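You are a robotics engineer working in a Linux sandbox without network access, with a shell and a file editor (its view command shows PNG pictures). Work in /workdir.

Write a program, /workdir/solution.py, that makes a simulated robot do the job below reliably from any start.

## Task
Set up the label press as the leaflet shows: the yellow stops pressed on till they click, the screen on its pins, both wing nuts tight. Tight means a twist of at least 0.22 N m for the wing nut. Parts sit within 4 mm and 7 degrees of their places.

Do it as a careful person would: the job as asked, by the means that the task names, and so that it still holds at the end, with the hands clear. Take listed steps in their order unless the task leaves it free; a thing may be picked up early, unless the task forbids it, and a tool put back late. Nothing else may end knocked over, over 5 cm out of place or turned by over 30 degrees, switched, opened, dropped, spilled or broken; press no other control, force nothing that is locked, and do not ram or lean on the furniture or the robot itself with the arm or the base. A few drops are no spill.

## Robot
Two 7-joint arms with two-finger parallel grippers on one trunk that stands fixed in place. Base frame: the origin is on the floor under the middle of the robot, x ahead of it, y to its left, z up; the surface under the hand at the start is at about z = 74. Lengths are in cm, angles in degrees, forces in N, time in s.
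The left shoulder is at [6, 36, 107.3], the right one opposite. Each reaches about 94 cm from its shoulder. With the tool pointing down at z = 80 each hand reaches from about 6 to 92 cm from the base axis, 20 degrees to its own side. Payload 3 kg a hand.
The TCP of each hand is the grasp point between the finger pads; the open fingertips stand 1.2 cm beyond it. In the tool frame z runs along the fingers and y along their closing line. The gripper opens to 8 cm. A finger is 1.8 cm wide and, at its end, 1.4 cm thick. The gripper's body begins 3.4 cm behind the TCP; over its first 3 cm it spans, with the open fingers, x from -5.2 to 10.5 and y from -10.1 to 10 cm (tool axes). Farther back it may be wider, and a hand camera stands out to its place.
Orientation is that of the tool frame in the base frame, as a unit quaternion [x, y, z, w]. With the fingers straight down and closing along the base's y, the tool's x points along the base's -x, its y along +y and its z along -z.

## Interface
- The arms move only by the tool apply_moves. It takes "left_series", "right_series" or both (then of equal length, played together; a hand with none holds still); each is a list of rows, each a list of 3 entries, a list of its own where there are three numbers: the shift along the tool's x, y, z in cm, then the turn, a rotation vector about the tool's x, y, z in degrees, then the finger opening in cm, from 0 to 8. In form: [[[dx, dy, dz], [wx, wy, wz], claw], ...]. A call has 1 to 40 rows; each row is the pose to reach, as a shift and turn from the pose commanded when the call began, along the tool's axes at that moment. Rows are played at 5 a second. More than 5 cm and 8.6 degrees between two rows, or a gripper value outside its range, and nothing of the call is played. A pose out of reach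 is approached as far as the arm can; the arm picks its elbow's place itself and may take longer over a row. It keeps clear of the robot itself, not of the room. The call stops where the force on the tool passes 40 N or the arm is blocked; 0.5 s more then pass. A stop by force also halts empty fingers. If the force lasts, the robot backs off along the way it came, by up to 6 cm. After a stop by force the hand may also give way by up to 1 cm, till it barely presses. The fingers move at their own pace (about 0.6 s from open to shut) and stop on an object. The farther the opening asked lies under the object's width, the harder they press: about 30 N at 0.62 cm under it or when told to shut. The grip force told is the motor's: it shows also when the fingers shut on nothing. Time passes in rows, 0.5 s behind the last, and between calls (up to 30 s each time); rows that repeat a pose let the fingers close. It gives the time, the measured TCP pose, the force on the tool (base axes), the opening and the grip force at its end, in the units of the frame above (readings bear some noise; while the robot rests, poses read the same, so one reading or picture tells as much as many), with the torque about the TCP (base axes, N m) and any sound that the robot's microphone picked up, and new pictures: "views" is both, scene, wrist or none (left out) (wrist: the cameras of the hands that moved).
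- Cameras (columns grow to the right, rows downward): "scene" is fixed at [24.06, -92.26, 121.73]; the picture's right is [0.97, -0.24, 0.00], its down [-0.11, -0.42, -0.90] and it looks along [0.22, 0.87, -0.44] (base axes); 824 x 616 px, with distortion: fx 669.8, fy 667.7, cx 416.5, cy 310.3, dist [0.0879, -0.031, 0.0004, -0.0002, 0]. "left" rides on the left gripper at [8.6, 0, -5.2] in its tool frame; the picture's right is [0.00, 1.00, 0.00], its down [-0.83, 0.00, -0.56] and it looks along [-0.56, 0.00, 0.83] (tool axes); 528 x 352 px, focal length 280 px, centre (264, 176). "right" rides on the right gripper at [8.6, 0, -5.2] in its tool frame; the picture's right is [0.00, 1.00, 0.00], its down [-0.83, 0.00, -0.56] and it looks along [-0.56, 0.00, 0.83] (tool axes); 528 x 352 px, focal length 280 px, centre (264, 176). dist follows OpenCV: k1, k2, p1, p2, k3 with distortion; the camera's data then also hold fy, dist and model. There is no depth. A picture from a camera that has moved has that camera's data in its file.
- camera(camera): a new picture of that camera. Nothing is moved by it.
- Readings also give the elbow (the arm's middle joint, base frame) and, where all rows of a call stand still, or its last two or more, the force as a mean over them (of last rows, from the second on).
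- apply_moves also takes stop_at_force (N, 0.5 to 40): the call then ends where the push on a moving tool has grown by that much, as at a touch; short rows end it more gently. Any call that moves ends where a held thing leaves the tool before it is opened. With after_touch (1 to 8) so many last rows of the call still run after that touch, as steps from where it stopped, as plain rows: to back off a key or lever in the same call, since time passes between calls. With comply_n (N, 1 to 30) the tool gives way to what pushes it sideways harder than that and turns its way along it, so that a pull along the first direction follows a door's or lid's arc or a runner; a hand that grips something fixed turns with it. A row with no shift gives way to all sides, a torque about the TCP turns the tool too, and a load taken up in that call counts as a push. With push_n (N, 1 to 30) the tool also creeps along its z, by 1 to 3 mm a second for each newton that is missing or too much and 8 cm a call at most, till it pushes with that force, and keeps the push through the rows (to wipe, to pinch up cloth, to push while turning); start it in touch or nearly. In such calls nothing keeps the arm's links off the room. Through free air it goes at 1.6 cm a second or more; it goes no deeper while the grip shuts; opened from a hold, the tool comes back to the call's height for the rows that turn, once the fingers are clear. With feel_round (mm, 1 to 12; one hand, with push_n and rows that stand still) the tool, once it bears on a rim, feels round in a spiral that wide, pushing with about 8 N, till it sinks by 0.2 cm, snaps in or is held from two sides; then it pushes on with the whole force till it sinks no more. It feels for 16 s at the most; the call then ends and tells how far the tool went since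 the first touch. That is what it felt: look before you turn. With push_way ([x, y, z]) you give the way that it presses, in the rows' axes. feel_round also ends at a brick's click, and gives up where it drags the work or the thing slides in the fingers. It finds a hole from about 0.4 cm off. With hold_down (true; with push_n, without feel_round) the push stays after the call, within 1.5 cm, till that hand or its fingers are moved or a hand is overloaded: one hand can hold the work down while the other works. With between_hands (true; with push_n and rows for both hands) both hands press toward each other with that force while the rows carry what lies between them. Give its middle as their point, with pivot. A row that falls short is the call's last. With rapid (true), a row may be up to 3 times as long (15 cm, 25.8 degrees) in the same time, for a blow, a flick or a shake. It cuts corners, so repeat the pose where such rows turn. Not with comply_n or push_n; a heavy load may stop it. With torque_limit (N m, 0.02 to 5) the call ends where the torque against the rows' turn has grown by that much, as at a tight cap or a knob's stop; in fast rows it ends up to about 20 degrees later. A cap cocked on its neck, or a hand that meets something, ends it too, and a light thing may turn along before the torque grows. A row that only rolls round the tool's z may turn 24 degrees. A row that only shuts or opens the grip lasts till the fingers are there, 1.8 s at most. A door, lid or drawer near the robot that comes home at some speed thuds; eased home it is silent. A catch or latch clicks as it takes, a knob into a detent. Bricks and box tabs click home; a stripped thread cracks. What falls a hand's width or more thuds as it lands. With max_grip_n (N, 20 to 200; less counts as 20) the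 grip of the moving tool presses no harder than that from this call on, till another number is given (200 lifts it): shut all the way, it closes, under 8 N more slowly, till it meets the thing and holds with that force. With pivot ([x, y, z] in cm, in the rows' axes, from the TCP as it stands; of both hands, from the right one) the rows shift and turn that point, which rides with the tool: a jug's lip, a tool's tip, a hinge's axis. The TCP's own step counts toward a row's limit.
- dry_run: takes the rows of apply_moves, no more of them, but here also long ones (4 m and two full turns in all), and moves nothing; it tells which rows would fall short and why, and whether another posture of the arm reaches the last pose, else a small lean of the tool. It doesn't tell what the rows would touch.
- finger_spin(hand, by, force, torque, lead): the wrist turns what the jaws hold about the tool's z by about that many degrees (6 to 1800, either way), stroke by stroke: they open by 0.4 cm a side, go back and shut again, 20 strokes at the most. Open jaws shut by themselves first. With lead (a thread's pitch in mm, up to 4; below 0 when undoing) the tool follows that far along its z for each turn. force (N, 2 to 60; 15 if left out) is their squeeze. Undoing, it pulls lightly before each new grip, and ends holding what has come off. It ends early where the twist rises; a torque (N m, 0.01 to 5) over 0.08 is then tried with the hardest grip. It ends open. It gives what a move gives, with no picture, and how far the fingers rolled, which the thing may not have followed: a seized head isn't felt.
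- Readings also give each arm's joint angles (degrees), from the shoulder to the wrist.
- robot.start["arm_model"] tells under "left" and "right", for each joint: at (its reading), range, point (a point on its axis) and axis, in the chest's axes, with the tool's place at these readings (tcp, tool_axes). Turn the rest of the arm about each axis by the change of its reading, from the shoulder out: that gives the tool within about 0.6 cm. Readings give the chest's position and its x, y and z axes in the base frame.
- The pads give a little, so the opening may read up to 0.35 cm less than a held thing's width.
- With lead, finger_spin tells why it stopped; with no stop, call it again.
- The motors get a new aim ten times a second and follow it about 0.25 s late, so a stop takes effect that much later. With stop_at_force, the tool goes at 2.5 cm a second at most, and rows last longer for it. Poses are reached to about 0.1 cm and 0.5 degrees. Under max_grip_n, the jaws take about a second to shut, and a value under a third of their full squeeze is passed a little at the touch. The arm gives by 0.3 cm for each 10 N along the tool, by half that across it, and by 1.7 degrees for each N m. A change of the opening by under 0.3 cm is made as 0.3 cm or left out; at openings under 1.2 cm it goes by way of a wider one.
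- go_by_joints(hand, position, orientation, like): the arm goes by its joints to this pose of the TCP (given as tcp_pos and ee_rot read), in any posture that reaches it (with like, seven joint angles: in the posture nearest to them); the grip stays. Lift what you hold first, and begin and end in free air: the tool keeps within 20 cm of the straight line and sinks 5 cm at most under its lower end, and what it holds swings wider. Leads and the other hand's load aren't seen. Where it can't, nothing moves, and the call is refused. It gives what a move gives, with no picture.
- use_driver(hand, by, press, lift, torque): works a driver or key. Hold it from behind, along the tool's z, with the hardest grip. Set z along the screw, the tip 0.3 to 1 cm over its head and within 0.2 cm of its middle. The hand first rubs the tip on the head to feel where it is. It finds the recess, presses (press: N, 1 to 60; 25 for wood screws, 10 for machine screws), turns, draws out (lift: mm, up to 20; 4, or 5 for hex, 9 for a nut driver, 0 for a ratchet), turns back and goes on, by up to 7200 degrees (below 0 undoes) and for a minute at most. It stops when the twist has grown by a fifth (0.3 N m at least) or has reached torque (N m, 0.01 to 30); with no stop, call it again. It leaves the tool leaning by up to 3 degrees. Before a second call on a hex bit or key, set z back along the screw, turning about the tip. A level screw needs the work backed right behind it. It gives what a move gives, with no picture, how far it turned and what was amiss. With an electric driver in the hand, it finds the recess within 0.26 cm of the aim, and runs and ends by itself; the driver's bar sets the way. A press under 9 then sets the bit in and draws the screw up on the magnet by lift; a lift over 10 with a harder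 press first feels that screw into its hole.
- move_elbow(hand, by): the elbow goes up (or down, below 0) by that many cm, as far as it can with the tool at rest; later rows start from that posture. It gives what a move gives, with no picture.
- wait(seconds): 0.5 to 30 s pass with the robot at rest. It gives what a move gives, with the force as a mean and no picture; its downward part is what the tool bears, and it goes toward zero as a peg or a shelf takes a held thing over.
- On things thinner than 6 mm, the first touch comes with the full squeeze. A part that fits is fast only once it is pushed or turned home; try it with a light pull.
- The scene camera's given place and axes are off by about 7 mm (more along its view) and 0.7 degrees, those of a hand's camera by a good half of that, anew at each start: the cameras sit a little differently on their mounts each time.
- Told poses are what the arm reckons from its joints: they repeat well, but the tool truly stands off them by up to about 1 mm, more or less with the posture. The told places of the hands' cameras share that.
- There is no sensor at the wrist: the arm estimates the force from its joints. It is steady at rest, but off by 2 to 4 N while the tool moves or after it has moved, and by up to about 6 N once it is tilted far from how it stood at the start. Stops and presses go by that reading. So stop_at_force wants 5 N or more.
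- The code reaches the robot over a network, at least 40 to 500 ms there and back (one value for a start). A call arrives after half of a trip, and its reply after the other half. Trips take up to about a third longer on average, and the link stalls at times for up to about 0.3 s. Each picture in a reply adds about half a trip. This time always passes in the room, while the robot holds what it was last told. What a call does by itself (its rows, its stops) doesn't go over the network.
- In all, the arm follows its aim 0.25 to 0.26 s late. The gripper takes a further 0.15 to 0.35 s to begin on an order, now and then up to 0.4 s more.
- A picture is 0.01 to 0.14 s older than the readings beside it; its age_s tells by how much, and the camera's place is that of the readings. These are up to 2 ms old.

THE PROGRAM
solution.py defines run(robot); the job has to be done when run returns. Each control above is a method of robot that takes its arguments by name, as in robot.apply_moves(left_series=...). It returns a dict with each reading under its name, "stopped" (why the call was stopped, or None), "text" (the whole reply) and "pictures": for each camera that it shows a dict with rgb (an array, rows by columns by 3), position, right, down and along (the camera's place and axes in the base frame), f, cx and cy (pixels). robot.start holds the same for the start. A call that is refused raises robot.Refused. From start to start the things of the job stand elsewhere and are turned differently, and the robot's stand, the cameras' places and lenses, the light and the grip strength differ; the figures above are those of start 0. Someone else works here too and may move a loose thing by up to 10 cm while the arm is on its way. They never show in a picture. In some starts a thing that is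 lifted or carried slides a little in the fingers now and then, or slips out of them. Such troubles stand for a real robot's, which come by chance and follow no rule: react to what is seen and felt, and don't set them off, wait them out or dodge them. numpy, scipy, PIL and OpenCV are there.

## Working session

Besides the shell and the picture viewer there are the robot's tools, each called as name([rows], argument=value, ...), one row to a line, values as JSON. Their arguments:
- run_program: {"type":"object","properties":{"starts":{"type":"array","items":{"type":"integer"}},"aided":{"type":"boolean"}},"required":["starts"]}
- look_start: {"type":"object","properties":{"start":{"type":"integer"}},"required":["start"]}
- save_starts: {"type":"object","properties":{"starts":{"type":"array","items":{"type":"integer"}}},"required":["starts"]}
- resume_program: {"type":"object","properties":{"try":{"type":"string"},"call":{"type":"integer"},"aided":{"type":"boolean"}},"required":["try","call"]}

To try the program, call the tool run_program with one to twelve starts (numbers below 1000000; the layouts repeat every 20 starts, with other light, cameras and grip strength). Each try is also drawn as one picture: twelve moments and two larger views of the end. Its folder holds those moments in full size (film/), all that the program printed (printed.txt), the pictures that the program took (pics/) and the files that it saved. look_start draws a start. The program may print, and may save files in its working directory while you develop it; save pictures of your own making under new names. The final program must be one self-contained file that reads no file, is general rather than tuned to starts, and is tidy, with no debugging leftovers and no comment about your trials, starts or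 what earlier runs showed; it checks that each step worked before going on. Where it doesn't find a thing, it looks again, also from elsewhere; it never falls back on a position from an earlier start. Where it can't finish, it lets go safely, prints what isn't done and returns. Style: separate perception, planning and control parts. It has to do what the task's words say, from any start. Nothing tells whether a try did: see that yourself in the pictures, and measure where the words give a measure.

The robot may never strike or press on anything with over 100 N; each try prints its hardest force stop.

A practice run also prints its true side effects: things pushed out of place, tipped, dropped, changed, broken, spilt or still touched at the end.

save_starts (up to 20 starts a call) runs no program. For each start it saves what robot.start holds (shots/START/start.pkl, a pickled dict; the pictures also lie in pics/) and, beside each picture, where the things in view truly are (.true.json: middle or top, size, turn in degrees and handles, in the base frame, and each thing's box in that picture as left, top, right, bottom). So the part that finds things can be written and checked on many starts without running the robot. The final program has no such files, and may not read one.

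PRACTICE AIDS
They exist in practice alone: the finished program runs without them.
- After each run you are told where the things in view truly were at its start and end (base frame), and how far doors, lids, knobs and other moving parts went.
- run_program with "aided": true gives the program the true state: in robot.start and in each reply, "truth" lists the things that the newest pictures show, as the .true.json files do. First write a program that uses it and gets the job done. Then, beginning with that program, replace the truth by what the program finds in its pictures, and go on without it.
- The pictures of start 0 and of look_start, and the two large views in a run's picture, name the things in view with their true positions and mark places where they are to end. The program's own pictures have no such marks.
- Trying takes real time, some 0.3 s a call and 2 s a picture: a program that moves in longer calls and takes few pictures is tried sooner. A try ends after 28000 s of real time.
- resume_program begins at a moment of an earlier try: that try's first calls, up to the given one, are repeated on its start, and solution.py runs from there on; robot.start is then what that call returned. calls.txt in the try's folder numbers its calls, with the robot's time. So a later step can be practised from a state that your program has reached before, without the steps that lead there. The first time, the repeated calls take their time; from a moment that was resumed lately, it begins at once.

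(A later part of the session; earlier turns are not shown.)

run_program(starts=[1,2,3,4,5,6,7,8,10,11], aided=true)

```text
start 1: the program ran to its end; ended at 106 s after 62 calls; force stops 0; side effects: none; picture: runs/009_start1/film.png
truly, at the start (base frame, cm): white platen middle [71.8, 43.0, 75.0], turned -44.0 degrees; rubber screen rest middle [43.3, -3.4, 75.1], turned -133.0 degrees; rubber screen rest middle [53.3, -24.1, 75.1], turned -176.0 degrees; printing screen middle [70.0, 24.0, 75.0], turned -1.0 degrees; clamp bar middle [67.9, -26.2, 75.5], turned -86.0 degrees; thick washer middle [67.1, -37.5, 75.3], turned -86.0 degrees; counterweight middle [53.5, 17.7, 74.6], turned -113.0 degrees; thick washer middle [67.5, -42.9, 75.3], turned -86.0 degrees; counterweight middle [57.7, 44.4, 74.6], turned -177.0 degrees; squeegee middle [69.2, -55.5, 77.0], turned 178.0 degrees; ink pot middle [54.3, 25.6, 76.8], turned -98.0 degrees; yellow lay stop middle [45.2, -33.5, 74.7], turned -156.0 degrees; yellow lay stop middle [44.3, -17.1, 74.7], turned 33.0 degrees; yellow lay stop middle [42.8, -26.8, 74.7], turned -58.0 degrees; wing nut middle [77.2, -22.9, 74.7], turned 178.0 degrees; wing nut middle [44.8, -46.7, 74.7], turned 53.0 degrees
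truly, at the end (base frame, cm): white platen middle [71.8, 43.0, 75.0], turned -44.0 degrees; rubber screen rest middle [43.3, -3.4, 75.1], turned -133.0 degrees; rubber screen rest middle [53.3, -24.1, 75.1], turned -176.0 degrees; printing screen middle [70.0, 24.0, 75.0], turned -1.0 degrees; clamp bar middle [67.9, -26.2, 75.5], turned -86.0 degrees; thick washer middle [67.1, -37.5, 75.3], turned -86.0 degrees; counterweight middle [53.5, 17.7, 74.6], turned -113.0 degrees; thick washer middle [67.5, -42.9, 75.3], turned -86.0 degrees; counterweight middle [57.7, 44.4, 74.6], turned -177.0 degrees; squeegee middle [69.2, -55.5, 77.0], turned 178.0 degrees; ink pot middle [54.3, 25.6, 76.8], turned -98.0 degrees; yellow lay stop middle [45.2, -33.5, 74.7], turned -156.0 degrees; yellow lay stop middle [44.3, -17.1, 74.7], turned 33.0 degrees; yellow lay stop middle [42.8, -26.8, 74.7], turned -58.0 degrees; wing nut middle [77.2, -22.9, 74.7], turned 178.0 degrees; wing nut middle [44.8, -46.7, 74.7], turned 53.0 degrees

start 2: the program ran to its end; ended at 122 s after 62 calls; force stops 0; side effects: none; picture: runs/009_start2/film.png
truly, at the start (base frame, cm): white platen middle [57.4, 39.9, 75.0], turned -66.0 degrees; rubber screen rest middle [39.3, -12.1, 75.1], turned -94.0 degrees; rubber screen rest middle [59.0, -63.2, 75.1], turned -57.0 degrees; printing screen middle [64.6, 19.7, 75.0], turned -86.0 degrees; clamp bar middle [64.2, -38.4, 75.5], turned -89.0 degrees; thick washer middle [62.8, -49.7, 75.3], turned -89.0 degrees; counterweight middle [39.1, 2.4, 74.6], turned 121.0 degrees; thick washer middle [62.9, -55.1, 75.3], turned -89.0 degrees; counterweight middle [39.6, 11.9, 74.6], turned 47.0 degrees; squeegee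 middle [43.7, -48.0, 77.0], turned 104.0 degrees; ink pot middle [47.8, 26.3, 76.8], turned -168.0 degrees; yellow lay stop middle [53.2, -30.5, 74.7], turned -170.0 degrees; yellow lay stop middle [37.6, -29.1, 74.7], turned -61.0 degrees; yellow lay stop middle [65.1, -60.9, 74.7], turned 158.0 degrees; wing nut middle [39.6, -54.7, 74.7], turned 46.0 degrees; wing nut middle [46.3, -57.9, 74.7], turned 177.0 degrees
truly, at the end (base frame, cm): white platen middle [57.4, 39.9, 75.0], turned -66.0 degrees; rubber screen rest middle [39.3, -12.1, 75.1], turned -94.0 degrees; rubber screen rest middle [59.0, -63.2, 75.1], turned -57.0 degrees; printing screen middle [64.6, 19.7, 75.0], turned -86.0 degrees; clamp bar middle [64.2, -38.4, 75.5], turned -89.0 degrees; thick washer middle [62.8, -49.7, 75.3], turned -89.0 degrees; counterweight middle [39.1, 2.4, 74.6], turned 121.0 degrees; thick washer middle [62.9, -55.1, 75.3], turned -89.0 degrees; counterweight middle [39.6, 11.9, 74.6], turned 47.0 degrees; squeegee middle [43.7, -48.0, 77.0], turned 104.0 degrees; ink pot middle [47.8, 26.3, 76.8], turned -168.0 degrees; yellow lay stop middle [53.2, -30.5, 74.7], turned -170.0 degrees; yellow lay stop middle [37.6, -29.1, 74.7], turned -61.0 degrees; yellow lay stop middle [65.1, -60.9, 74.7], turned 158.0 degrees; wing nut middle [39.6, -54.7, 74.7], turned 46.0 degrees; wing nut middle [46.3, -57.9, 74.7], turned 177.0 degrees

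start 3: the program ran to its end; ended at 113 s after 62 calls; force stops 0; side effects: none; picture: runs/009_start3/film.png
truly, at the start (base frame, cm): white platen middle [34.4, 42.4, 75.0], turned -106.0 degrees; rubber screen rest middle [59.0, -5.6, 75.1], turned 146.0 degrees; rubber screen rest middle [28.7, -8.0, 75.1], turned 35.0 degrees; printing screen middle [40.8, 27.5, 75.0], turned -85.0 degrees; clamp bar middle [56.1, -28.8, 75.5], turned -87.0 degrees; thick washer middle [55.2, -40.0, 75.3], turned -87.0 degrees; counterweight middle [60.8, 15.6, 74.6], turned 121.0 degrees; thick washer middle [55.4, -45.4, 75.3], turned -87.0 degrees; counterweight middle [23.7, -0.5, 74.6], turned -142.0 degrees; squeegee middle [64.6, -35.1, 77.0], turned 12.0 degrees; ink pot middle [64.9, 37.3, 76.8], turned -29.0 degrees; yellow lay stop middle [39.2, -28.4, 74.7], turned -151.0 degrees; yellow lay stop middle [62.9, -50.4, 74.7], turned -33.0 degrees; yellow lay stop middle [46.7, -24.9, 74.7], turned 28.0 degrees; wing nut middle [30.2, 9.5, 74.7], turned -109.0 degrees; wing nut middle [29.8, -14.6, 74.7], turned -24.0 degrees
truly, at the end (base frame, cm): white platen middle [34.4, 42.4, 75.0], turned -106.0 degrees; rubber screen rest middle [59.0, -5.6, 75.1], turned 146.0 degrees; rubber screen rest middle [28.7, -8.0, 75.1], turned 35.0 degrees; printing screen middle [40.8, 27.5, 75.0], turned -85.0 degrees; clamp bar middle [56.1, -28.8, 75.5], turned -87.0 degrees; thick washer middle [55.2, -40.0, 75.3], turned -87.0 degrees; thick washer middle [55.4, -45.4, 75.3], turned -87.0 degrees; counterweight middle [23.7, -0.5, 74.6], turned -142.0 degrees; squeegee middle [64.6, -35.1, 77.0], turned 12.0 degrees; yellow lay stop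 middle [39.2, -28.4, 74.7], turned -151.0 degrees; yellow lay stop middle [62.9, -50.4, 74.7], turned -33.0 degrees; yellow lay stop middle [46.7, -24.9, 74.7], turned 28.0 degrees; wing nut middle [30.2, 9.5, 74.7], turned -109.0 degrees; wing nut middle [29.8, -14.6, 74.7], turned -24.0 degrees; slotted block middle [42.5, -36.5, 75.5], turned -90.0 degrees; felt pad middle [35.5, -89.0, 74.4], turned -90.0 degrees

start 4: the program ran to its end; ended at 129 s after 62 calls; force stops 0; side effects: none; picture: runs/009_start4/film.png
truly, at the start (base frame, cm): white platen middle [53.5, 39.3, 75.0], turned 152.0 degrees; rubber screen rest middle [63.2, -41.5, 75.1], turned -12.0 degrees; rubber screen rest middle [29.5, -29.1, 75.1], turned 131.0 degrees; printing screen middle [49.6, 15.3, 75.0], turned -89.0 degrees; clamp bar middle [53.9, -35.9, 75.5], turned -86.0 degrees; thick washer middle [53.2, -47.2, 75.3], turned -86.0 degrees; counterweight middle [28.5, -1.9, 74.6], turned 91.0 degrees; thick washer middle [53.6, -52.6, 75.3], turned -86.0 degrees; counterweight middle [35.8, 17.2, 74.6], turned -72.0 degrees; squeegee middle [59.7, -57.7, 74.9], turned 85.0 degrees; ink pot middle [34.3, 31.5, 76.8], turned -161.0 degrees; yellow lay stop middle [36.3, -53.4, 74.7], turned 69.0 degrees; yellow lay stop middle [58.1, -19.1, 74.7], turned -74.0 degrees; yellow lay stop middle [63.8, -36.8, 74.7], turned 113.0 degrees; wing nut middle [29.2, -21.5, 74.7], turned -98.0 degrees; wing nut middle [45.3, -25.0, 74.7], turned -49.0 degrees
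truly, at the end (base frame, cm): white platen middle [53.5, 39.3, 75.0], turned 152.0 degrees; rubber screen rest middle [63.2, -41.5, 75.1], turned -12.0 degrees; rubber screen rest middle [29.5, -29.1, 75.1], turned 131.0 degrees; printing screen middle [49.6, 15.3, 75.0], turned -89.0 degrees; clamp bar middle [53.9, -35.9, 75.5], turned -86.0 degrees; thick washer middle [53.2, -47.2, 75.3], turned -86.0 degrees; counterweight middle [28.5, -1.9, 74.6], turned 91.0 degrees; thick washer middle [53.6, -52.6, 75.3], turned -86.0 degrees; counterweight middle [35.8, 17.2, 74.6], turned -72.0 degrees; squeegee middle [59.7, -57.7, 74.9], turned 85.0 degrees; ink pot middle [34.3, 31.5, 76.8], turned -161.0 degrees; yellow lay stop middle [36.3, -53.4, 74.7], turned 69.0 degrees; yellow lay stop middle [58.1, -19.1, 74.7], turned -74.0 degrees; yellow lay stop middle [63.8, -36.8, 74.7], turned 113.0 degrees; wing nut middle [29.2, -21.5, 74.7], turned -98.0 degrees; wing nut middle [45.3, -25.0, 74.7], turned -49.0 degrees

start 5: the program ran to its end; ended at 115 s after 62 calls; force stops 0; side effects: none; picture: runs/009_start5/film.png
truly, at the start (base frame, cm): white platen middle [68.9, 47.1, 75.0], turned -132.0 degrees; rubber screen rest middle [36.5, -17.0, 75.1], turned -140.0 degrees; rubber screen rest middle [59.3, -38.1, 75.1], turned 58.0 degrees; printing screen middle [47.3, 27.3, 75.0], turned 102.0 degrees; clamp bar middle [52.2, -25.8, 75.5], turned -91.0 degrees; thick washer middle [50.5, -37.0, 75.3], turned -91.0 degrees; counterweight middle [44.5, 57.2, 74.6], turned 134.0 degrees; thick washer middle [50.4, -42.4, 75.3], turned -91.0 degrees; counterweight middle [29.7, 18.8, 74.6], turned 178.0 degrees; squeegee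 middle [71.8, -21.5, 77.0], turned -144.0 degrees; ink pot middle [36.1, 44.5, 76.8], turned -142.0 degrees; yellow lay stop middle [46.7, -27.5, 74.7], turned 40.0 degrees; yellow lay stop middle [37.4, -28.2, 74.7], turned 76.0 degrees; yellow lay stop middle [32.5, -14.7, 74.7], turned 178.0 degrees; wing nut middle [59.5, -6.5, 74.7], turned -54.0 degrees; wing nut middle [59.9, -20.9, 74.7], turned 11.0 degrees
truly, at the end (base frame, cm): white platen middle [68.9, 47.1, 75.0], turned -132.0 degrees; rubber screen rest middle [36.5, -17.0, 75.1], turned -140.0 degrees; rubber screen rest middle [59.3, -38.1, 75.1], turned 58.0 degrees; printing screen middle [47.3, 27.3, 75.0], turned 102.0 degrees; clamp bar middle [52.2, -25.8, 75.5], turned -91.0 degrees; thick washer middle [50.5, -37.0, 75.3], turned -91.0 degrees; counterweight middle [44.5, 57.2, 74.6], turned 134.0 degrees; thick washer middle [50.4, -42.4, 75.3], turned -91.0 degrees; counterweight middle [29.7, 18.8, 74.6], turned 178.0 degrees; squeegee middle [71.8, -21.5, 77.0], turned -144.0 degrees; ink pot middle [36.1, 44.5, 76.8], turned -142.0 degrees; yellow lay stop middle [46.7, -27.5, 74.7], turned 40.0 degrees; yellow lay stop middle [37.4, -28.2, 74.7], turned 76.0 degrees; yellow lay stop middle [32.5, -14.7, 74.7], turned 178.0 degrees; wing nut middle [59.5, -6.5, 74.7], turned -54.0 degrees; wing nut middle [59.9, -20.9, 74.7], turned 11.0 degrees

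start 6: the program ran to its end; ended at 112 s after 62 calls; force stops 0; side effects: none; picture: runs/009_start6/film.png
truly, at the start (base frame, cm): white platen middle [79.9, 53.8, 75.0], turned -79.0 degrees; rubber screen rest middle [63.7, -13.1, 75.1], turned 111.0 degrees; rubber screen rest middle [48.4, -34.0, 75.1], turned 174.0 degrees; printing screen middle [63.6, 36.0, 75.0], turned -13.0 degrees; clamp bar middle [72.2, -20.9, 75.5], turned -79.0 degrees; thick washer middle [72.8, -32.1, 75.3], turned -79.0 degrees; counterweight middle [43.0, 17.0, 74.6], turned 141.0 degrees; thick washer middle [73.8, -37.4, 75.3], turned -79.0 degrees; counterweight middle [49.1, 30.4, 74.6], turned -104.0 degrees; squeegee middle [58.6, -44.2, 77.0], turned 36.0 degrees; ink pot middle [44.7, 43.4, 76.8], turned 168.0 degrees; yellow lay stop middle [52.6, -18.6, 74.7], turned 14.0 degrees; yellow lay stop middle [47.2, -15.1, 74.7], turned 16.0 degrees; yellow lay stop middle [55.1, -13.6, 74.7], turned 45.0 degrees; wing nut middle [62.9, -19.6, 74.7], turned 97.0 degrees; wing nut middle [48.1, -38.0, 74.7], turned 1.0 degrees
truly, at the end (base frame, cm): rubber screen rest middle [63.7, -13.1, 75.1], turned 111.0 degrees; rubber screen rest middle [48.4, -34.0, 75.1], turned 174.0 degrees; printing screen middle [63.6, 36.0, 75.0], turned -13.0 degrees; clamp bar middle [72.2, -20.9, 75.5], turned -79.0 degrees; thick washer middle [72.8, -32.1, 75.3], turned -79.0 degrees; counterweight middle [43.0, 17.0, 74.6], turned 141.0 degrees; thick washer middle [73.8, -37.4, 75.3], turned -79.0 degrees; counterweight middle [49.1, 30.4, 74.6], turned -104.0 degrees; squeegee middle [58.6, -44.2, 77.0], turned 36.0 degrees; ink pot middle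 [44.7, 43.4, 76.8], turned 168.0 degrees; yellow lay stop middle [52.6, -18.6, 74.7], turned 14.0 degrees; yellow lay stop middle [47.2, -15.1, 74.7], turned 16.0 degrees; yellow lay stop middle [55.1, -13.6, 74.7], turned 45.0 degrees; wing nut middle [62.9, -19.6, 74.7], turned 97.0 degrees; wing nut middle [48.1, -38.0, 74.7], turned 1.0 degrees; felt pad middle [50.5, -84.0, 74.4], turned -90.0 degrees

start 7: the program ran to its end; ended at 106 s after 62 calls; force stops 0; side effects: none; picture: runs/009_start7/film.png
truly, at the start (base frame, cm): white platen middle [71.7, 46.3, 75.0], turned -40.0 degrees; rubber screen rest middle [46.8, -26.2, 75.1], turned -105.0 degrees; rubber screen rest middle [73.3, -20.2, 75.1], turned 46.0 degrees; printing screen middle [56.9, 29.5, 75.0], turned -74.0 degrees; clamp bar middle [62.5, -24.8, 75.5], turned -91.0 degrees; thick washer middle [60.9, -36.0, 75.3], turned -91.0 degrees; counterweight middle [41.9, 25.4, 74.6], turned 168.0 degrees; thick washer middle [60.8, -41.4, 75.3], turned -91.0 degrees; counterweight middle [46.1, 47.1, 74.6], turned -133.0 degrees; squeegee middle [59.9, -49.6, 77.0], turned -174.0 degrees; ink pot middle [34.7, 40.9, 76.8], turned -83.0 degrees; yellow lay stop middle [38.6, -42.0, 74.7], turned -90.0 degrees; yellow lay stop middle [39.7, -15.3, 74.7], turned 37.0 degrees; yellow lay stop middle [53.8, -45.5, 74.7], turned 84.0 degrees; wing nut middle [33.0, 10.1, 74.7], turned 80.0 degrees; wing nut middle [35.1, -26.2, 74.7], turned -8.0 degrees
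truly, at the end (base frame, cm): white platen middle [71.7, 46.3, 75.0], turned -40.0 degrees; rubber screen rest middle [46.8, -26.2, 75.1], turned -105.0 degrees; rubber screen rest middle [73.3, -20.2, 75.1], turned 46.0 degrees; printing screen middle [56.9, 29.5, 75.0], turned -74.0 degrees; clamp bar middle [62.5, -24.8, 75.5], turned -91.0 degrees; thick washer middle [60.9, -36.0, 75.3], turned -91.0 degrees; counterweight middle [41.9, 25.4, 74.6], turned 168.0 degrees; thick washer middle [60.8, -41.4, 75.3], turned -91.0 degrees; counterweight middle [46.1, 47.1, 74.6], turned -133.0 degrees; squeegee middle [59.9, -49.6, 77.0], turned -174.0 degrees; ink pot middle [34.7, 40.9, 76.8], turned -83.0 degrees; yellow lay stop middle [38.6, -42.0, 74.7], turned -90.0 degrees; yellow lay stop middle [39.7, -15.3, 74.7], turned 37.0 degrees; yellow lay stop middle [53.8, -45.5, 74.7], turned 84.0 degrees; wing nut middle [33.0, 10.1, 74.7], turned 80.0 degrees; wing nut middle [35.1, -26.2, 74.7], turned -8.0 degrees

start 8: the program ran to its end; ended at 118 s after 62 calls; force stops 0; side effects: none; picture: runs/009_start8/film.png
truly, at the start (base frame, cm): white platen middle [79.1, 45.6, 75.0], turned 74.0 degrees; rubber screen rest middle [66.0, -49.7, 75.1], turned 14.0 degrees; rubber screen rest middle [72.0, -17.9, 75.1], turned 66.0 degrees; printing screen middle [54.3, 30.3, 75.0], turned 58.0 degrees; clamp bar middle [64.0, -23.1, 75.5], turned -95.0 degrees; thick washer middle [61.4, -34.1, 75.3], turned -95.0 degrees; counterweight middle [38.7, -3.8, 74.6], turned -30.0 degrees; thick washer middle [60.9, -39.5, 75.3], turned -95.0 degrees; counterweight middle [71.4, 27.6, 74.6], turned 131.0 degrees; squeegee middle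 [40.0, -40.2, 77.0], turned 137.0 degrees; ink pot middle [56.3, 54.7, 76.8], turned -138.0 degrees; yellow lay stop middle [44.4, -17.6, 74.7], turned -3.0 degrees; yellow lay stop middle [83.7, -26.0, 74.7], turned -70.0 degrees; yellow lay stop middle [40.9, -17.8, 74.7], turned -20.0 degrees; wing nut middle [39.1, 5.3, 74.7], turned 59.0 degrees; wing nut middle [40.7, -12.7, 74.7], turned 100.0 degrees
truly, at the end (base frame, cm): rubber screen rest middle [66.0, -49.7, 75.1], turned 14.0 degrees; rubber screen rest middle [72.0, -17.9, 75.1], turned 66.0 degrees; printing screen middle [54.3, 30.3, 75.0], turned 58.0 degrees; clamp bar middle [64.0, -23.1, 75.5], turned -95.0 degrees; thick washer middle [61.4, -34.1, 75.3], turned -95.0 degrees; counterweight middle [38.7, -3.8, 74.6], turned -30.0 degrees; thick washer middle [60.9, -39.5, 75.3], turned -95.0 degrees; squeegee middle [40.0, -40.2, 77.0], turned 137.0 degrees; ink pot middle [56.3, 54.7, 76.8], turned -138.0 degrees; yellow lay stop middle [44.4, -17.6, 74.7], turned -3.0 degrees; yellow lay stop middle [83.7, -26.0, 74.7], turned -70.0 degrees; yellow lay stop middle [40.9, -17.8, 74.7], turned -20.0 degrees; wing nut middle [39.1, 5.3, 74.7], turned 59.0 degrees; wing nut middle [40.7, -12.7, 74.7], turned 100.0 degrees; slotted block middle [52.5, -36.5, 75.5], turned -90.0 degrees; felt pad middle [45.5, -89.0, 74.4], turned -90.0 degrees

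start 10: the program ran to its end; ended at 108 s after 62 calls; force stops 0; side effects: none; picture: runs/009_start10/film.png
truly, at the start (base frame, cm): white platen middle [59.1, 42.8, 75.0], turned 9.0 degrees; rubber screen rest middle [39.4, -24.5, 75.1], turned 129.0 degrees; rubber screen rest middle [46.1, -22.4, 75.1], turned -178.0 degrees; printing screen middle [54.7, 26.8, 75.0], turned -79.0 degrees; clamp bar middle [56.5, -27.4, 75.5], turned -88.0 degrees; thick washer middle [55.3, -38.6, 75.3], turned -88.0 degrees; counterweight middle [28.1, -4.5, 74.6], turned 122.0 degrees; thick washer middle [55.4, -44.0, 75.3], turned -88.0 degrees; counterweight middle [28.6, 14.9, 74.6], turned 0.0 degrees; squeegee middle [72.5, -27.5, 77.0], turned 172.0 degrees; ink pot middle [38.5, 35.9, 76.8], turned -89.0 degrees; yellow lay stop middle [70.0, -19.6, 74.7], turned -29.0 degrees; yellow lay stop middle [27.9, -38.5, 74.7], turned -33.0 degrees; yellow lay stop middle [35.9, -32.5, 74.7], turned -70.0 degrees; wing nut middle [48.7, -28.4, 74.7], turned -140.0 degrees; wing nut middle [36.8, -19.7, 74.7], turned -7.0 degrees
truly, at the end (base frame, cm): white platen middle [59.1, 42.8, 75.0], turned 9.0 degrees; rubber screen rest middle [39.4, -24.5, 75.1], turned 129.0 degrees; rubber screen rest middle [46.1, -22.4, 75.1], turned -178.0 degrees; printing screen middle [54.7, 26.8, 75.0], turned -79.0 degrees; clamp bar middle [56.5, -27.4, 75.5], turned -88.0 degrees; thick washer middle [55.3, -38.6, 75.3], turned -88.0 degrees; counterweight middle [28.1, -4.5, 74.6], turned 122.0 degrees; thick washer middle [55.4, -44.0, 75.3], turned -88.0 degrees; counterweight middle [28.6, 14.9, 74.6], turned 0.0 degrees; squeegee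 middle [72.5, -27.5, 77.0], turned 172.0 degrees; ink pot middle [38.5, 35.9, 76.8], turned -89.0 degrees; yellow lay stop middle [70.0, -19.6, 74.7], turned -29.0 degrees; yellow lay stop middle [27.9, -38.5, 74.7], turned -33.0 degrees; yellow lay stop middle [35.9, -32.5, 74.7], turned -70.0 degrees; wing nut middle [48.7, -28.4, 74.7], turned -140.0 degrees; wing nut middle [36.8, -19.7, 74.7], turned -7.0 degrees

start 11: the program ran to its end; ended at 107 s after 62 calls; force stops 0; side effects: none; picture: runs/009_start11/film.png
truly, at the start (base frame, cm): white platen middle [53.3, 45.4, 75.0], turned 55.0 degrees; rubber screen rest middle [70.3, -32.3, 75.1], turned -152.0 degrees; rubber screen rest middle [45.0, -33.9, 75.1], turned -49.0 degrees; printing screen middle [57.8, 19.6, 75.0], turned 43.0 degrees; clamp bar middle [62.8, -34.3, 75.5], turned -90.0 degrees; thick washer middle [61.2, -45.5, 75.3], turned -90.0 degrees; counterweight middle [38.3, 14.1, 74.6], turned -39.0 degrees; thick washer middle [61.1, -50.9, 75.3], turned -90.0 degrees; counterweight middle [37.5, 3.3, 74.6], turned -33.0 degrees; squeegee middle [50.9, -55.0, 77.0], turned 110.0 degrees; ink pot middle [36.5, 30.0, 76.8], turned -14.0 degrees; yellow lay stop middle [73.1, -37.0, 74.7], turned -16.0 degrees; yellow lay stop middle [43.6, -24.5, 74.7], turned 103.0 degrees; yellow lay stop middle [36.4, -4.0, 74.7], turned 161.0 degrees; wing nut middle [51.2, -27.1, 74.7], turned 141.0 degrees; wing nut middle [70.7, -55.2, 74.7], turned 35.0 degrees
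truly, at the end (base frame, cm): white platen middle [53.3, 45.4, 75.0], turned 55.0 degrees; rubber screen rest middle [70.3, -32.3, 75.1], turned -152.0 degrees; rubber screen rest middle [45.0, -33.9, 75.1], turned -49.0 degrees; printing screen middle [57.8, 19.6, 75.0], turned 43.0 degrees; clamp bar middle [62.8, -34.3, 75.5], turned -90.0 degrees; thick washer middle [61.2, -45.5, 75.3], turned -90.0 degrees; counterweight middle [38.3, 14.1, 74.6], turned -39.0 degrees; thick washer middle [61.1, -50.9, 75.3], turned -90.0 degrees; counterweight middle [37.5, 3.3, 74.6], turned -33.0 degrees; squeegee middle [50.9, -55.0, 77.0], turned 110.0 degrees; ink pot middle [36.5, 30.0, 76.8], turned -14.0 degrees; yellow lay stop middle [43.6, -24.5, 74.7], turned 103.0 degrees; yellow lay stop middle [36.4, -4.0, 74.7], turned 161.0 degrees; wing nut middle [51.2, -27.1, 74.7], turned 141.0 degrees; wing nut middle [70.7, -55.2, 74.7], turned 35.0 degrees; slotted block middle [52.5, -46.5, 75.5], turned -90.0 degrees
```

run_program(starts=[0,12,13,14,15,16,17,18,19], aided=true)

```text
start 0: the program ran to its end; ended at 111 s after 62 calls; force stops 0; side effects: none; picture: runs/010_start0/film.png
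truly, at the start (base frame, cm): white platen middle [53.4, 44.8, 75.0], turned 48.0 degrees; rubber screen rest middle [28.2, -19.6, 75.1], turned 96.0 degrees; rubber screen rest middle [30.8, -24.5, 75.1], turned -11.0 degrees; printing screen middle [49.6, 24.0, 75.0], turned -89.0 degrees; clamp bar middle [60.7, -26.2, 75.5], turned -91.0 degrees; thick washer middle [59.0, -37.4, 75.3], turned -91.0 degrees; counterweight middle [35.6, 23.4, 74.6], turned -146.0 degrees; thick washer middle [58.9, -42.8, 75.3], turned -91.0 degrees; counterweight middle [27.4, 22.7, 74.6], turned -141.0 degrees; squeegee middle [43.8, -30.6, 77.0], turned 18.0 degrees; ink pot middle [59.9, 12.1, 76.8], turned -179.0 degrees; yellow lay stop middle [58.6, -4.4, 74.7], turned -72.0 degrees; yellow lay stop middle [29.7, -13.3, 74.7], turned -126.0 degrees; yellow lay stop middle [29.8, -6.6, 74.7], turned 64.0 degrees; wing nut middle [29.1, 4.0, 74.7], turned -63.0 degrees; wing nut middle [31.8, -45.5, 74.7], turned -65.0 degrees
truly, at the end (base frame, cm): white platen middle [53.4, 44.8, 75.0], turned 48.0 degrees; rubber screen rest middle [28.2, -19.6, 75.1], turned 96.0 degrees; rubber screen rest middle [30.8, -24.5, 75.1], turned -11.0 degrees; printing screen middle [49.6, 24.0, 75.0], turned -89.0 degrees; clamp bar middle [60.7, -26.2, 75.5], turned -91.0 degrees; thick washer middle [59.0, -37.4, 75.3], turned -91.0 degrees; counterweight middle [35.6, 23.4, 74.6], turned -146.0 degrees; thick washer middle [58.9, -42.8, 75.3], turned -91.0 degrees; counterweight middle [27.4, 22.7, 74.6], turned -141.0 degrees; squeegee middle [43.8, -30.6, 77.0], turned 18.0 degrees; yellow lay stop middle [29.7, -13.3, 74.7], turned -126.0 degrees; yellow lay stop middle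 [29.8, -6.6, 74.7], turned 64.0 degrees; wing nut middle [29.1, 4.0, 74.7], turned -63.0 degrees; wing nut middle [31.8, -45.5, 74.7], turned -65.0 degrees; slotted block middle [42.5, -41.5, 75.5], turned -90.0 degrees
truly, parts that move: hinged press rail turns from 0 (shut) to 35 (open) degrees: -0 at the start, -0 to -0 on the way, -0 at the end

start 12: the program ran to its end; ended at 104 s after 62 calls; force stops 0; side effects: none; picture: runs/010_start12/film.png
truly, at the start (base frame, cm): white platen middle [67.2, 46.4, 75.0], turned 125.0 degrees; rubber screen rest middle [70.1, -21.7, 75.1], turned -30.0 degrees; rubber screen rest middle [49.9, -6.9, 75.1], turned -50.0 degrees; printing screen middle [68.8, 28.7, 75.0], turned -69.0 degrees; clamp bar middle [84.3, -25.4, 75.5], turned -95.0 degrees; thick washer middle [81.9, -36.4, 75.3], turned -95.0 degrees; counterweight middle [52.6, 33.9, 74.6], turned -139.0 degrees; thick washer middle [81.4, -41.8, 75.3], turned -95.0 degrees; counterweight middle [48.3, 15.7, 74.6], turned 116.0 degrees; squeegee middle [50.7, -39.0, 77.0], turned -115.0 degrees; ink pot middle [55.3, 52.3, 76.8], turned -10.0 degrees; yellow lay stop middle [80.4, -14.3, 74.7], turned 156.0 degrees; yellow lay stop middle [50.0, 0.3, 74.7], turned -135.0 degrees; yellow lay stop middle [59.0, -17.1, 74.7], turned 121.0 degrees; wing nut middle [58.9, -23.1, 74.7], turned 1.0 degrees; wing nut middle [49.6, -27.3, 74.7], turned 10.0 degrees
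truly, at the end (base frame, cm): white platen middle [67.2, 46.4, 75.0], turned 125.0 degrees; rubber screen rest middle [70.1, -21.7, 75.1], turned -30.0 degrees; rubber screen rest middle [49.9, -6.9, 75.1], turned -50.0 degrees; printing screen middle [68.8, 28.7, 75.0], turned -69.0 degrees; clamp bar middle [84.3, -25.4, 75.5], turned -95.0 degrees; thick washer middle [81.9, -36.4, 75.3], turned -95.0 degrees; counterweight middle [52.6, 33.9, 74.6], turned -139.0 degrees; thick washer middle [81.4, -41.8, 75.3], turned -95.0 degrees; counterweight middle [48.3, 15.7, 74.6], turned 116.0 degrees; squeegee middle [50.7, -39.0, 77.0], turned -115.0 degrees; ink pot middle [55.3, 52.3, 76.8], turned -10.0 degrees; yellow lay stop middle [80.4, -14.3, 74.7], turned 156.0 degrees; yellow lay stop middle [50.0, 0.3, 74.7], turned -135.0 degrees; yellow lay stop middle [59.0, -17.1, 74.7], turned 121.0 degrees; wing nut middle [58.9, -23.1, 74.7], turned 1.0 degrees; wing nut middle [49.6, -27.3, 74.7], turned 10.0 degrees

start 13: the program ran to its end; ended at 103 s after 62 calls; force stops 0; side effects: none; picture: runs/010_start13/film.png
truly, at the start (base frame, cm): white platen middle [66.3, 36.1, 75.0], turned 91.0 degrees; rubber screen rest middle [71.8, -8.9, 75.1], turned 178.0 degrees; rubber screen rest middle [51.7, -43.9, 75.1], turned 24.0 degrees; printing screen middle [65.4, 17.0, 75.0], turned -96.0 degrees; clamp bar middle [65.4, -36.5, 75.5], turned -89.0 degrees; thick washer middle [64.0, -47.7, 75.3], turned -89.0 degrees; counterweight middle [38.8, 1.3, 74.6], turned -66.0 degrees; thick washer middle [64.1, -53.1, 75.3], turned -89.0 degrees; counterweight middle [49.8, 8.2, 74.6], turned -142.0 degrees; squeegee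 middle [42.3, -50.8, 74.9], turned -36.0 degrees; ink pot middle [45.5, 21.4, 76.8], turned -107.0 degrees; yellow lay stop middle [37.1, -46.9, 74.7], turned -135.0 degrees; yellow lay stop middle [48.9, -60.3, 74.7], turned -157.0 degrees; yellow lay stop middle [39.3, -23.2, 74.7], turned 180.0 degrees; wing nut middle [39.2, -9.5, 74.7], turned -47.0 degrees; wing nut middle [54.6, -37.8, 74.7], turned -63.0 degrees
truly, at the end (base frame, cm): white platen middle [66.3, 36.1, 75.0], turned 91.0 degrees; rubber screen rest middle [71.8, -8.9, 75.1], turned 178.0 degrees; rubber screen rest middle [51.7, -43.9, 75.1], turned 24.0 degrees; printing screen middle [65.4, 17.0, 75.0], turned -96.0 degrees; clamp bar middle [65.4, -36.5, 75.5], turned -89.0 degrees; thick washer middle [64.0, -47.7, 75.3], turned -89.0 degrees; counterweight middle [38.8, 1.3, 74.6], turned -66.0 degrees; thick washer middle [64.1, -53.1, 75.3], turned -89.0 degrees; counterweight middle [49.8, 8.2, 74.6], turned -142.0 degrees; squeegee middle [42.3, -50.8, 74.9], turned -36.0 degrees; ink pot middle [45.5, 21.4, 76.8], turned -107.0 degrees; yellow lay stop middle [37.1, -46.9, 74.7], turned -135.0 degrees; yellow lay stop middle [48.9, -60.3, 74.7], turned -157.0 degrees; yellow lay stop middle [39.3, -23.2, 74.7], turned 180.0 degrees; wing nut middle [39.2, -9.5, 74.7], turned -47.0 degrees; wing nut middle [54.6, -37.8, 74.7], turned -63.0 degrees

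start 14: the program ran to its end; ended at 125 s after 62 calls; force stops 0; side effects: none; picture: runs/010_start14/film.png
truly, at the start (base frame, cm): white platen middle [68.3, 32.6, 75.0], turned -176.0 degrees; rubber screen rest middle [71.0, -34.4, 75.1], turned 149.0 degrees; rubber screen rest middle [70.4, -17.0, 75.1], turned -162.0 degrees; printing screen middle [70.7, 15.0, 75.0], turned -103.0 degrees; clamp bar middle [63.4, -37.1, 75.5], turned -94.0 degrees; thick washer middle [61.0, -48.1, 75.3], turned -94.0 degrees; counterweight middle [40.3, 25.6, 74.6], turned 149.0 degrees; thick washer middle [60.6, -53.5, 75.3], turned -94.0 degrees; counterweight middle [58.1, 33.7, 74.6], turned 118.0 degrees; squeegee middle [45.2, -62.4, 77.0], turned -122.0 degrees; ink pot middle [47.7, 14.1, 76.8], turned 37.0 degrees; yellow lay stop middle [35.3, -41.3, 74.7], turned 133.0 degrees; yellow lay stop middle [40.6, -53.9, 74.7], turned 149.0 degrees; yellow lay stop middle [77.1, -44.6, 74.7], turned 137.0 degrees; wing nut middle [47.6, -44.4, 74.7], turned 22.0 degrees; wing nut middle [59.3, -59.0, 74.7], turned -174.0 degrees
truly, at the end (base frame, cm): white platen middle [68.3, 32.6, 75.0], turned -176.0 degrees; rubber screen rest middle [71.0, -34.4, 75.1], turned 149.0 degrees; rubber screen rest middle [70.4, -17.0, 75.1], turned -162.0 degrees; printing screen middle [70.7, 15.0, 75.0], turned -103.0 degrees; clamp bar middle [63.4, -37.1, 75.5], turned -94.0 degrees; thick washer middle [61.0, -48.1, 75.3], turned -94.0 degrees; counterweight middle [40.3, 25.6, 74.6], turned 149.0 degrees; thick washer middle [60.6, -53.5, 75.3], turned -94.0 degrees; counterweight middle [58.1, 33.7, 74.6], turned 118.0 degrees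; squeegee middle [45.2, -62.4, 77.0], turned -122.0 degrees; ink pot middle [47.7, 14.1, 76.8], turned 37.0 degrees; yellow lay stop middle [35.3, -41.3, 74.7], turned 133.0 degrees; yellow lay stop middle [40.6, -53.9, 74.7], turned 149.0 degrees; yellow lay stop middle [77.1, -44.6, 74.7], turned 137.0 degrees; wing nut middle [47.6, -44.4, 74.7], turned 22.0 degrees; wing nut middle [59.3, -59.0, 74.7], turned -174.0 degrees

start 15: the program ran to its end; ended at 113 s after 62 calls; force stops 0; side effects: none; picture: runs/010_start15/film.png
truly, at the start (base frame, cm): white platen middle [63.8, 51.4, 75.0], turned 168.0 degrees; rubber screen rest middle [64.4, -8.4, 75.1], turned 10.0 degrees; rubber screen rest middle [32.5, -13.6, 75.1], turned -32.0 degrees; printing screen middle [57.9, 28.8, 75.0], turned -97.0 degrees; clamp bar middle [58.6, -29.8, 75.5], turned -76.0 degrees; thick washer middle [59.9, -41.1, 75.3], turned -76.0 degrees; counterweight middle [39.7, 25.7, 74.6], turned 75.0 degrees; thick washer middle [61.2, -46.3, 75.3], turned -76.0 degrees; counterweight middle [45.9, 51.9, 74.6], turned 82.0 degrees; squeegee middle [66.8, -44.9, 75.7], turned -166.0 degrees; ink pot middle [36.3, 37.9, 76.8], turned 92.0 degrees; yellow lay stop middle [43.6, -23.0, 74.7], turned -135.0 degrees; yellow lay stop middle [63.1, -12.1, 74.7], turned -104.0 degrees; yellow lay stop middle [31.3, 6.7, 74.7], turned 51.0 degrees; wing nut middle [49.5, -20.5, 74.7], turned 17.0 degrees; wing nut middle [42.4, -15.3, 74.7], turned 154.0 degrees
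truly, at the end (base frame, cm): white platen middle [63.8, 51.4, 75.0], turned 168.0 degrees; rubber screen rest middle [64.4, -8.4, 75.1], turned 10.0 degrees; rubber screen rest middle [32.5, -13.6, 75.1], turned -32.0 degrees; printing screen middle [57.9, 28.8, 75.0], turned -97.0 degrees; clamp bar middle [58.6, -29.8, 75.5], turned -76.0 degrees; thick washer middle [59.9, -41.1, 75.3], turned -76.0 degrees; counterweight middle [39.7, 25.7, 74.6], turned 75.0 degrees; thick washer middle [61.2, -46.3, 75.3], turned -76.0 degrees; counterweight middle [45.9, 51.9, 74.6], turned 82.0 degrees; squeegee middle [66.8, -44.9, 75.7], turned -166.0 degrees; ink pot middle [36.3, 37.9, 76.8], turned 92.0 degrees; yellow lay stop middle [43.6, -23.0, 74.7], turned -135.0 degrees; yellow lay stop middle [63.1, -12.1, 74.7], turned -104.0 degrees; yellow lay stop middle [31.3, 6.7, 74.7], turned 51.0 degrees; wing nut middle [49.5, -20.5, 74.7], turned 17.0 degrees; wing nut middle [42.4, -15.3, 74.7], turned 154.0 degrees

start 16: the program ran to its end; ended at 107 s after 62 calls; force stops 0; side effects: none; picture: runs/010_start16/film.png
truly, at the start (base frame, cm): white platen middle [49.1, 23.4, 75.0], turned 122.0 degrees; rubber screen rest middle [64.4, -58.2, 75.1], turned -53.0 degrees; rubber screen rest middle [56.3, -35.1, 75.1], turned -143.0 degrees; printing screen middle [69.4, 23.2, 75.0], turned 7.0 degrees; clamp bar middle [65.0, -34.5, 75.5], turned -90.0 degrees; thick washer middle [63.5, -45.7, 75.3], turned -90.0 degrees; counterweight middle [39.2, 3.6, 74.6], turned 90.0 degrees; thick washer middle [63.5, -51.1, 75.3], turned -90.0 degrees; counterweight middle [39.0, 43.8, 74.6], turned -63.0 degrees; squeegee middle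 [74.8, -33.2, 77.0], turned 41.0 degrees; ink pot middle [46.1, 12.4, 76.8], turned -122.0 degrees; yellow lay stop middle [42.2, -47.5, 74.7], turned -176.0 degrees; yellow lay stop middle [41.3, -28.1, 74.7], turned -66.0 degrees; yellow lay stop middle [70.9, -20.4, 74.7], turned 72.0 degrees; wing nut middle [49.8, -25.3, 74.7], turned 62.0 degrees; wing nut middle [38.6, -19.6, 74.7], turned -21.0 degrees
truly, at the end (base frame, cm): white platen middle [49.1, 23.4, 75.0], turned 122.0 degrees; rubber screen rest middle [64.4, -58.2, 75.1], turned -53.0 degrees; rubber screen rest middle [56.3, -35.1, 75.1], turned -143.0 degrees; printing screen middle [69.4, 23.2, 75.0], turned 7.0 degrees; clamp bar middle [65.0, -34.5, 75.5], turned -90.0 degrees; thick washer middle [63.5, -45.7, 75.3], turned -90.0 degrees; counterweight middle [39.2, 3.6, 74.6], turned 90.0 degrees; thick washer middle [63.5, -51.1, 75.3], turned -90.0 degrees; counterweight middle [39.0, 43.8, 74.6], turned -63.0 degrees; squeegee middle [74.8, -33.2, 77.0], turned 41.0 degrees; ink pot middle [46.1, 12.4, 76.8], turned -122.0 degrees; yellow lay stop middle [42.2, -47.5, 74.7], turned -176.0 degrees; yellow lay stop middle [41.3, -28.1, 74.7], turned -66.0 degrees; yellow lay stop middle [70.9, -20.4, 74.7], turned 72.0 degrees; wing nut middle [49.8, -25.3, 74.7], turned 62.0 degrees; wing nut middle [38.6, -19.6, 74.7], turned -21.0 degrees

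start 17: the program ran to its end; ended at 116 s after 62 calls; force stops 0; side effects: none; picture: runs/010_start17/film.png
truly, at the start (base frame, cm): white platen middle [47.9, 37.1, 75.0], turned -113.0 degrees; rubber screen rest middle [69.1, -28.8, 75.1], turned 91.0 degrees; rubber screen rest middle [44.1, -21.5, 75.1], turned -96.0 degrees; printing screen middle [57.5, 20.5, 75.0], turned 88.0 degrees; clamp bar middle [58.8, -30.2, 75.5], turned -90.0 degrees; thick washer middle [57.3, -41.4, 75.3], turned -90.0 degrees; counterweight middle [39.4, 26.2, 74.6], turned 119.0 degrees; thick washer middle [57.4, -46.8, 75.3], turned -90.0 degrees; counterweight middle [34.6, 17.3, 74.6], turned -28.0 degrees; squeegee middle [32.9, -47.6, 77.0], turned -168.0 degrees; ink pot middle [69.5, 35.5, 76.8], turned -108.0 degrees; yellow lay stop middle [35.3, -20.2, 74.7], turned -38.0 degrees; yellow lay stop middle [35.7, -9.6, 74.7], turned -4.0 degrees; yellow lay stop middle [72.9, -49.6, 74.7], turned 33.0 degrees; wing nut middle [43.9, -26.1, 74.7], turned -28.0 degrees; wing nut middle [35.4, -30.2, 74.7], turned 162.0 degrees
truly, at the end (base frame, cm): white platen middle [47.9, 37.1, 75.0], turned -113.0 degrees; rubber screen rest middle [69.1, -28.8, 75.1], turned 91.0 degrees; rubber screen rest middle [44.1, -21.5, 75.1], turned -96.0 degrees; printing screen middle [57.5, 20.5, 75.0], turned 88.0 degrees; clamp bar middle [58.8, -30.2, 75.5], turned -90.0 degrees; thick washer middle [57.3, -41.4, 75.3], turned -90.0 degrees; counterweight middle [39.4, 26.2, 74.6], turned 119.0 degrees; thick washer middle [57.4, -46.8, 75.3], turned -90.0 degrees; counterweight middle [34.6, 17.3, 74.6], turned -28.0 degrees; squeegee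 middle [32.9, -47.6, 77.0], turned -168.0 degrees; yellow lay stop middle [35.3, -20.2, 74.7], turned -38.0 degrees; yellow lay stop middle [35.7, -9.6, 74.7], turned -4.0 degrees; yellow lay stop middle [72.9, -49.6, 74.7], turned 33.0 degrees; wing nut middle [43.9, -26.1, 74.7], turned -28.0 degrees; wing nut middle [35.4, -30.2, 74.7], turned 162.0 degrees; slotted block middle [47.5, -41.5, 75.5], turned -90.0 degrees

start 18: the program ran to its end; ended at 122 s after 62 calls; force stops 0; side effects: none; picture: runs/010_start18/film.png
truly, at the start (base frame, cm): white platen middle [39.4, 47.9, 75.0], turned -162.0 degrees; rubber screen rest middle [32.4, -7.5, 75.1], turned -17.0 degrees; rubber screen rest middle [66.1, -36.7, 75.1], turned -57.0 degrees; printing screen middle [61.7, 27.1, 75.0], turned 73.0 degrees; clamp bar middle [58.1, -27.2, 75.5], turned -83.0 degrees; thick washer middle [57.9, -38.5, 75.3], turned -83.0 degrees; counterweight middle [41.9, -19.9, 74.6], turned -89.0 degrees; thick washer middle [58.5, -43.8, 75.3], turned -83.0 degrees; counterweight middle [37.7, 23.6, 74.6], turned -123.0 degrees; squeegee middle [34.4, -31.8, 77.0], turned 123.0 degrees; ink pot middle [37.9, 31.9, 76.8], turned 166.0 degrees; yellow lay stop middle [57.7, -16.0, 74.7], turned -37.0 degrees; yellow lay stop middle [51.5, -28.8, 74.7], turned 10.0 degrees; wing nut middle [32.7, -14.9, 74.7], turned -128.0 degrees; wing nut middle [34.5, 7.2, 74.7], turned -170.0 degrees; label press leaflet middle [83.2, -7.6, 87.3], turned -93.0 degrees
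truly, at the end (base frame, cm): white platen middle [39.4, 47.9, 75.0], turned -162.0 degrees; rubber screen rest middle [32.4, -7.5, 75.1], turned -17.0 degrees; rubber screen rest middle [66.1, -36.7, 75.1], turned -57.0 degrees; printing screen middle [61.7, 27.1, 75.0], turned 73.0 degrees; clamp bar middle [58.1, -27.2, 75.5], turned -83.0 degrees; thick washer middle [57.9, -38.5, 75.3], turned -83.0 degrees; counterweight middle [41.9, -19.9, 74.6], turned -89.0 degrees; thick washer middle [58.5, -43.8, 75.3], turned -83.0 degrees; counterweight middle [37.7, 23.6, 74.6], turned -123.0 degrees; squeegee middle [34.4, -31.8, 77.0], turned 123.0 degrees; ink pot middle [37.9, 31.9, 76.8], turned 166.0 degrees; yellow lay stop middle [51.2, -19.4, 74.7], turned -175.0 degrees; yellow lay stop middle [57.7, -16.0, 74.7], turned -37.0 degrees; yellow lay stop middle [51.5, -28.8, 74.7], turned 10.0 degrees; wing nut middle [32.7, -14.9, 74.7], turned -128.0 degrees; wing nut middle [34.5, 7.2, 74.7], turned -170.0 degrees
truly, parts that move: hinged press rail turns from 0 (shut) to 35 (open) degrees: -0 at the start, -0 to -0 on the way, -0 at the end

start 19: the program ran to its end; ended at 111 s after 62 calls; force stops 0; side effects: none; picture: runs/010_start19/film.png
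truly, at the start (base frame, cm): white platen middle [60.0, 36.8, 75.0], turned 146.0 degrees; rubber screen rest middle [52.2, -34.5, 75.1], turned 159.0 degrees; rubber screen rest middle [37.0, -49.0, 75.1], turned 32.0 degrees; printing screen middle [63.9, 18.4, 75.0], turned -87.0 degrees; clamp bar middle [75.6, -39.7, 75.5], turned -104.0 degrees; thick washer middle [71.4, -50.2, 75.3], turned -104.0 degrees; counterweight middle [69.2, -2.0, 74.6], turned -70.0 degrees; thick washer middle [70.0, -55.4, 75.3], turned -104.0 degrees; counterweight middle [43.4, 5.8, 74.6], turned 54.0 degrees; squeegee middle [61.5, -63.3, 77.0], turned 118.0 degrees; ink pot middle [49.8, 31.7, 76.8], turned 172.0 degrees; yellow lay stop middle [58.7, -32.7, 74.7], turned -6.0 degrees; yellow lay stop middle [43.1, -63.6, 74.7], turned 32.0 degrees; yellow lay stop middle [36.8, -24.6, 74.7], turned -150.0 degrees; wing nut middle [47.0, -42.8, 74.7], turned -65.0 degrees; wing nut middle [39.8, -18.4, 74.7], turned -137.0 degrees
truly, at the end (base frame, cm): white platen middle [60.0, 36.8, 75.0], turned 146.0 degrees; rubber screen rest middle [52.2, -34.5, 75.1], turned 159.0 degrees; rubber screen rest middle [37.0, -49.0, 75.1], turned 32.0 degrees; printing screen middle [63.9, 18.4, 75.0], turned -87.0 degrees; clamp bar middle [75.6, -39.7, 75.5], turned -104.0 degrees; thick washer middle [71.4, -50.2, 75.3], turned -104.0 degrees; counterweight middle [69.2, -2.0, 74.6], turned -70.0 degrees; thick washer middle [70.0, -55.4, 75.3], turned -104.0 degrees; counterweight middle [43.4, 5.8, 74.6], turned 54.0 degrees; squeegee middle [61.5, -63.3, 77.0], turned 118.0 degrees; ink pot middle [49.8, 31.7, 76.8], turned 172.0 degrees; yellow lay stop middle [58.7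, -32.7, 74.7], turned -6.0 degrees; yellow lay stop middle [43.1, -63.6, 74.7], turned 32.0 degrees; yellow lay stop middle [36.8, -24.6, 74.7], turned -150.0 degrees; wing nut middle [47.0, -42.8, 74.7], turned -65.0 degrees; wing nut middle [39.8, -18.4, 74.7], turned -137.0 degrees
```

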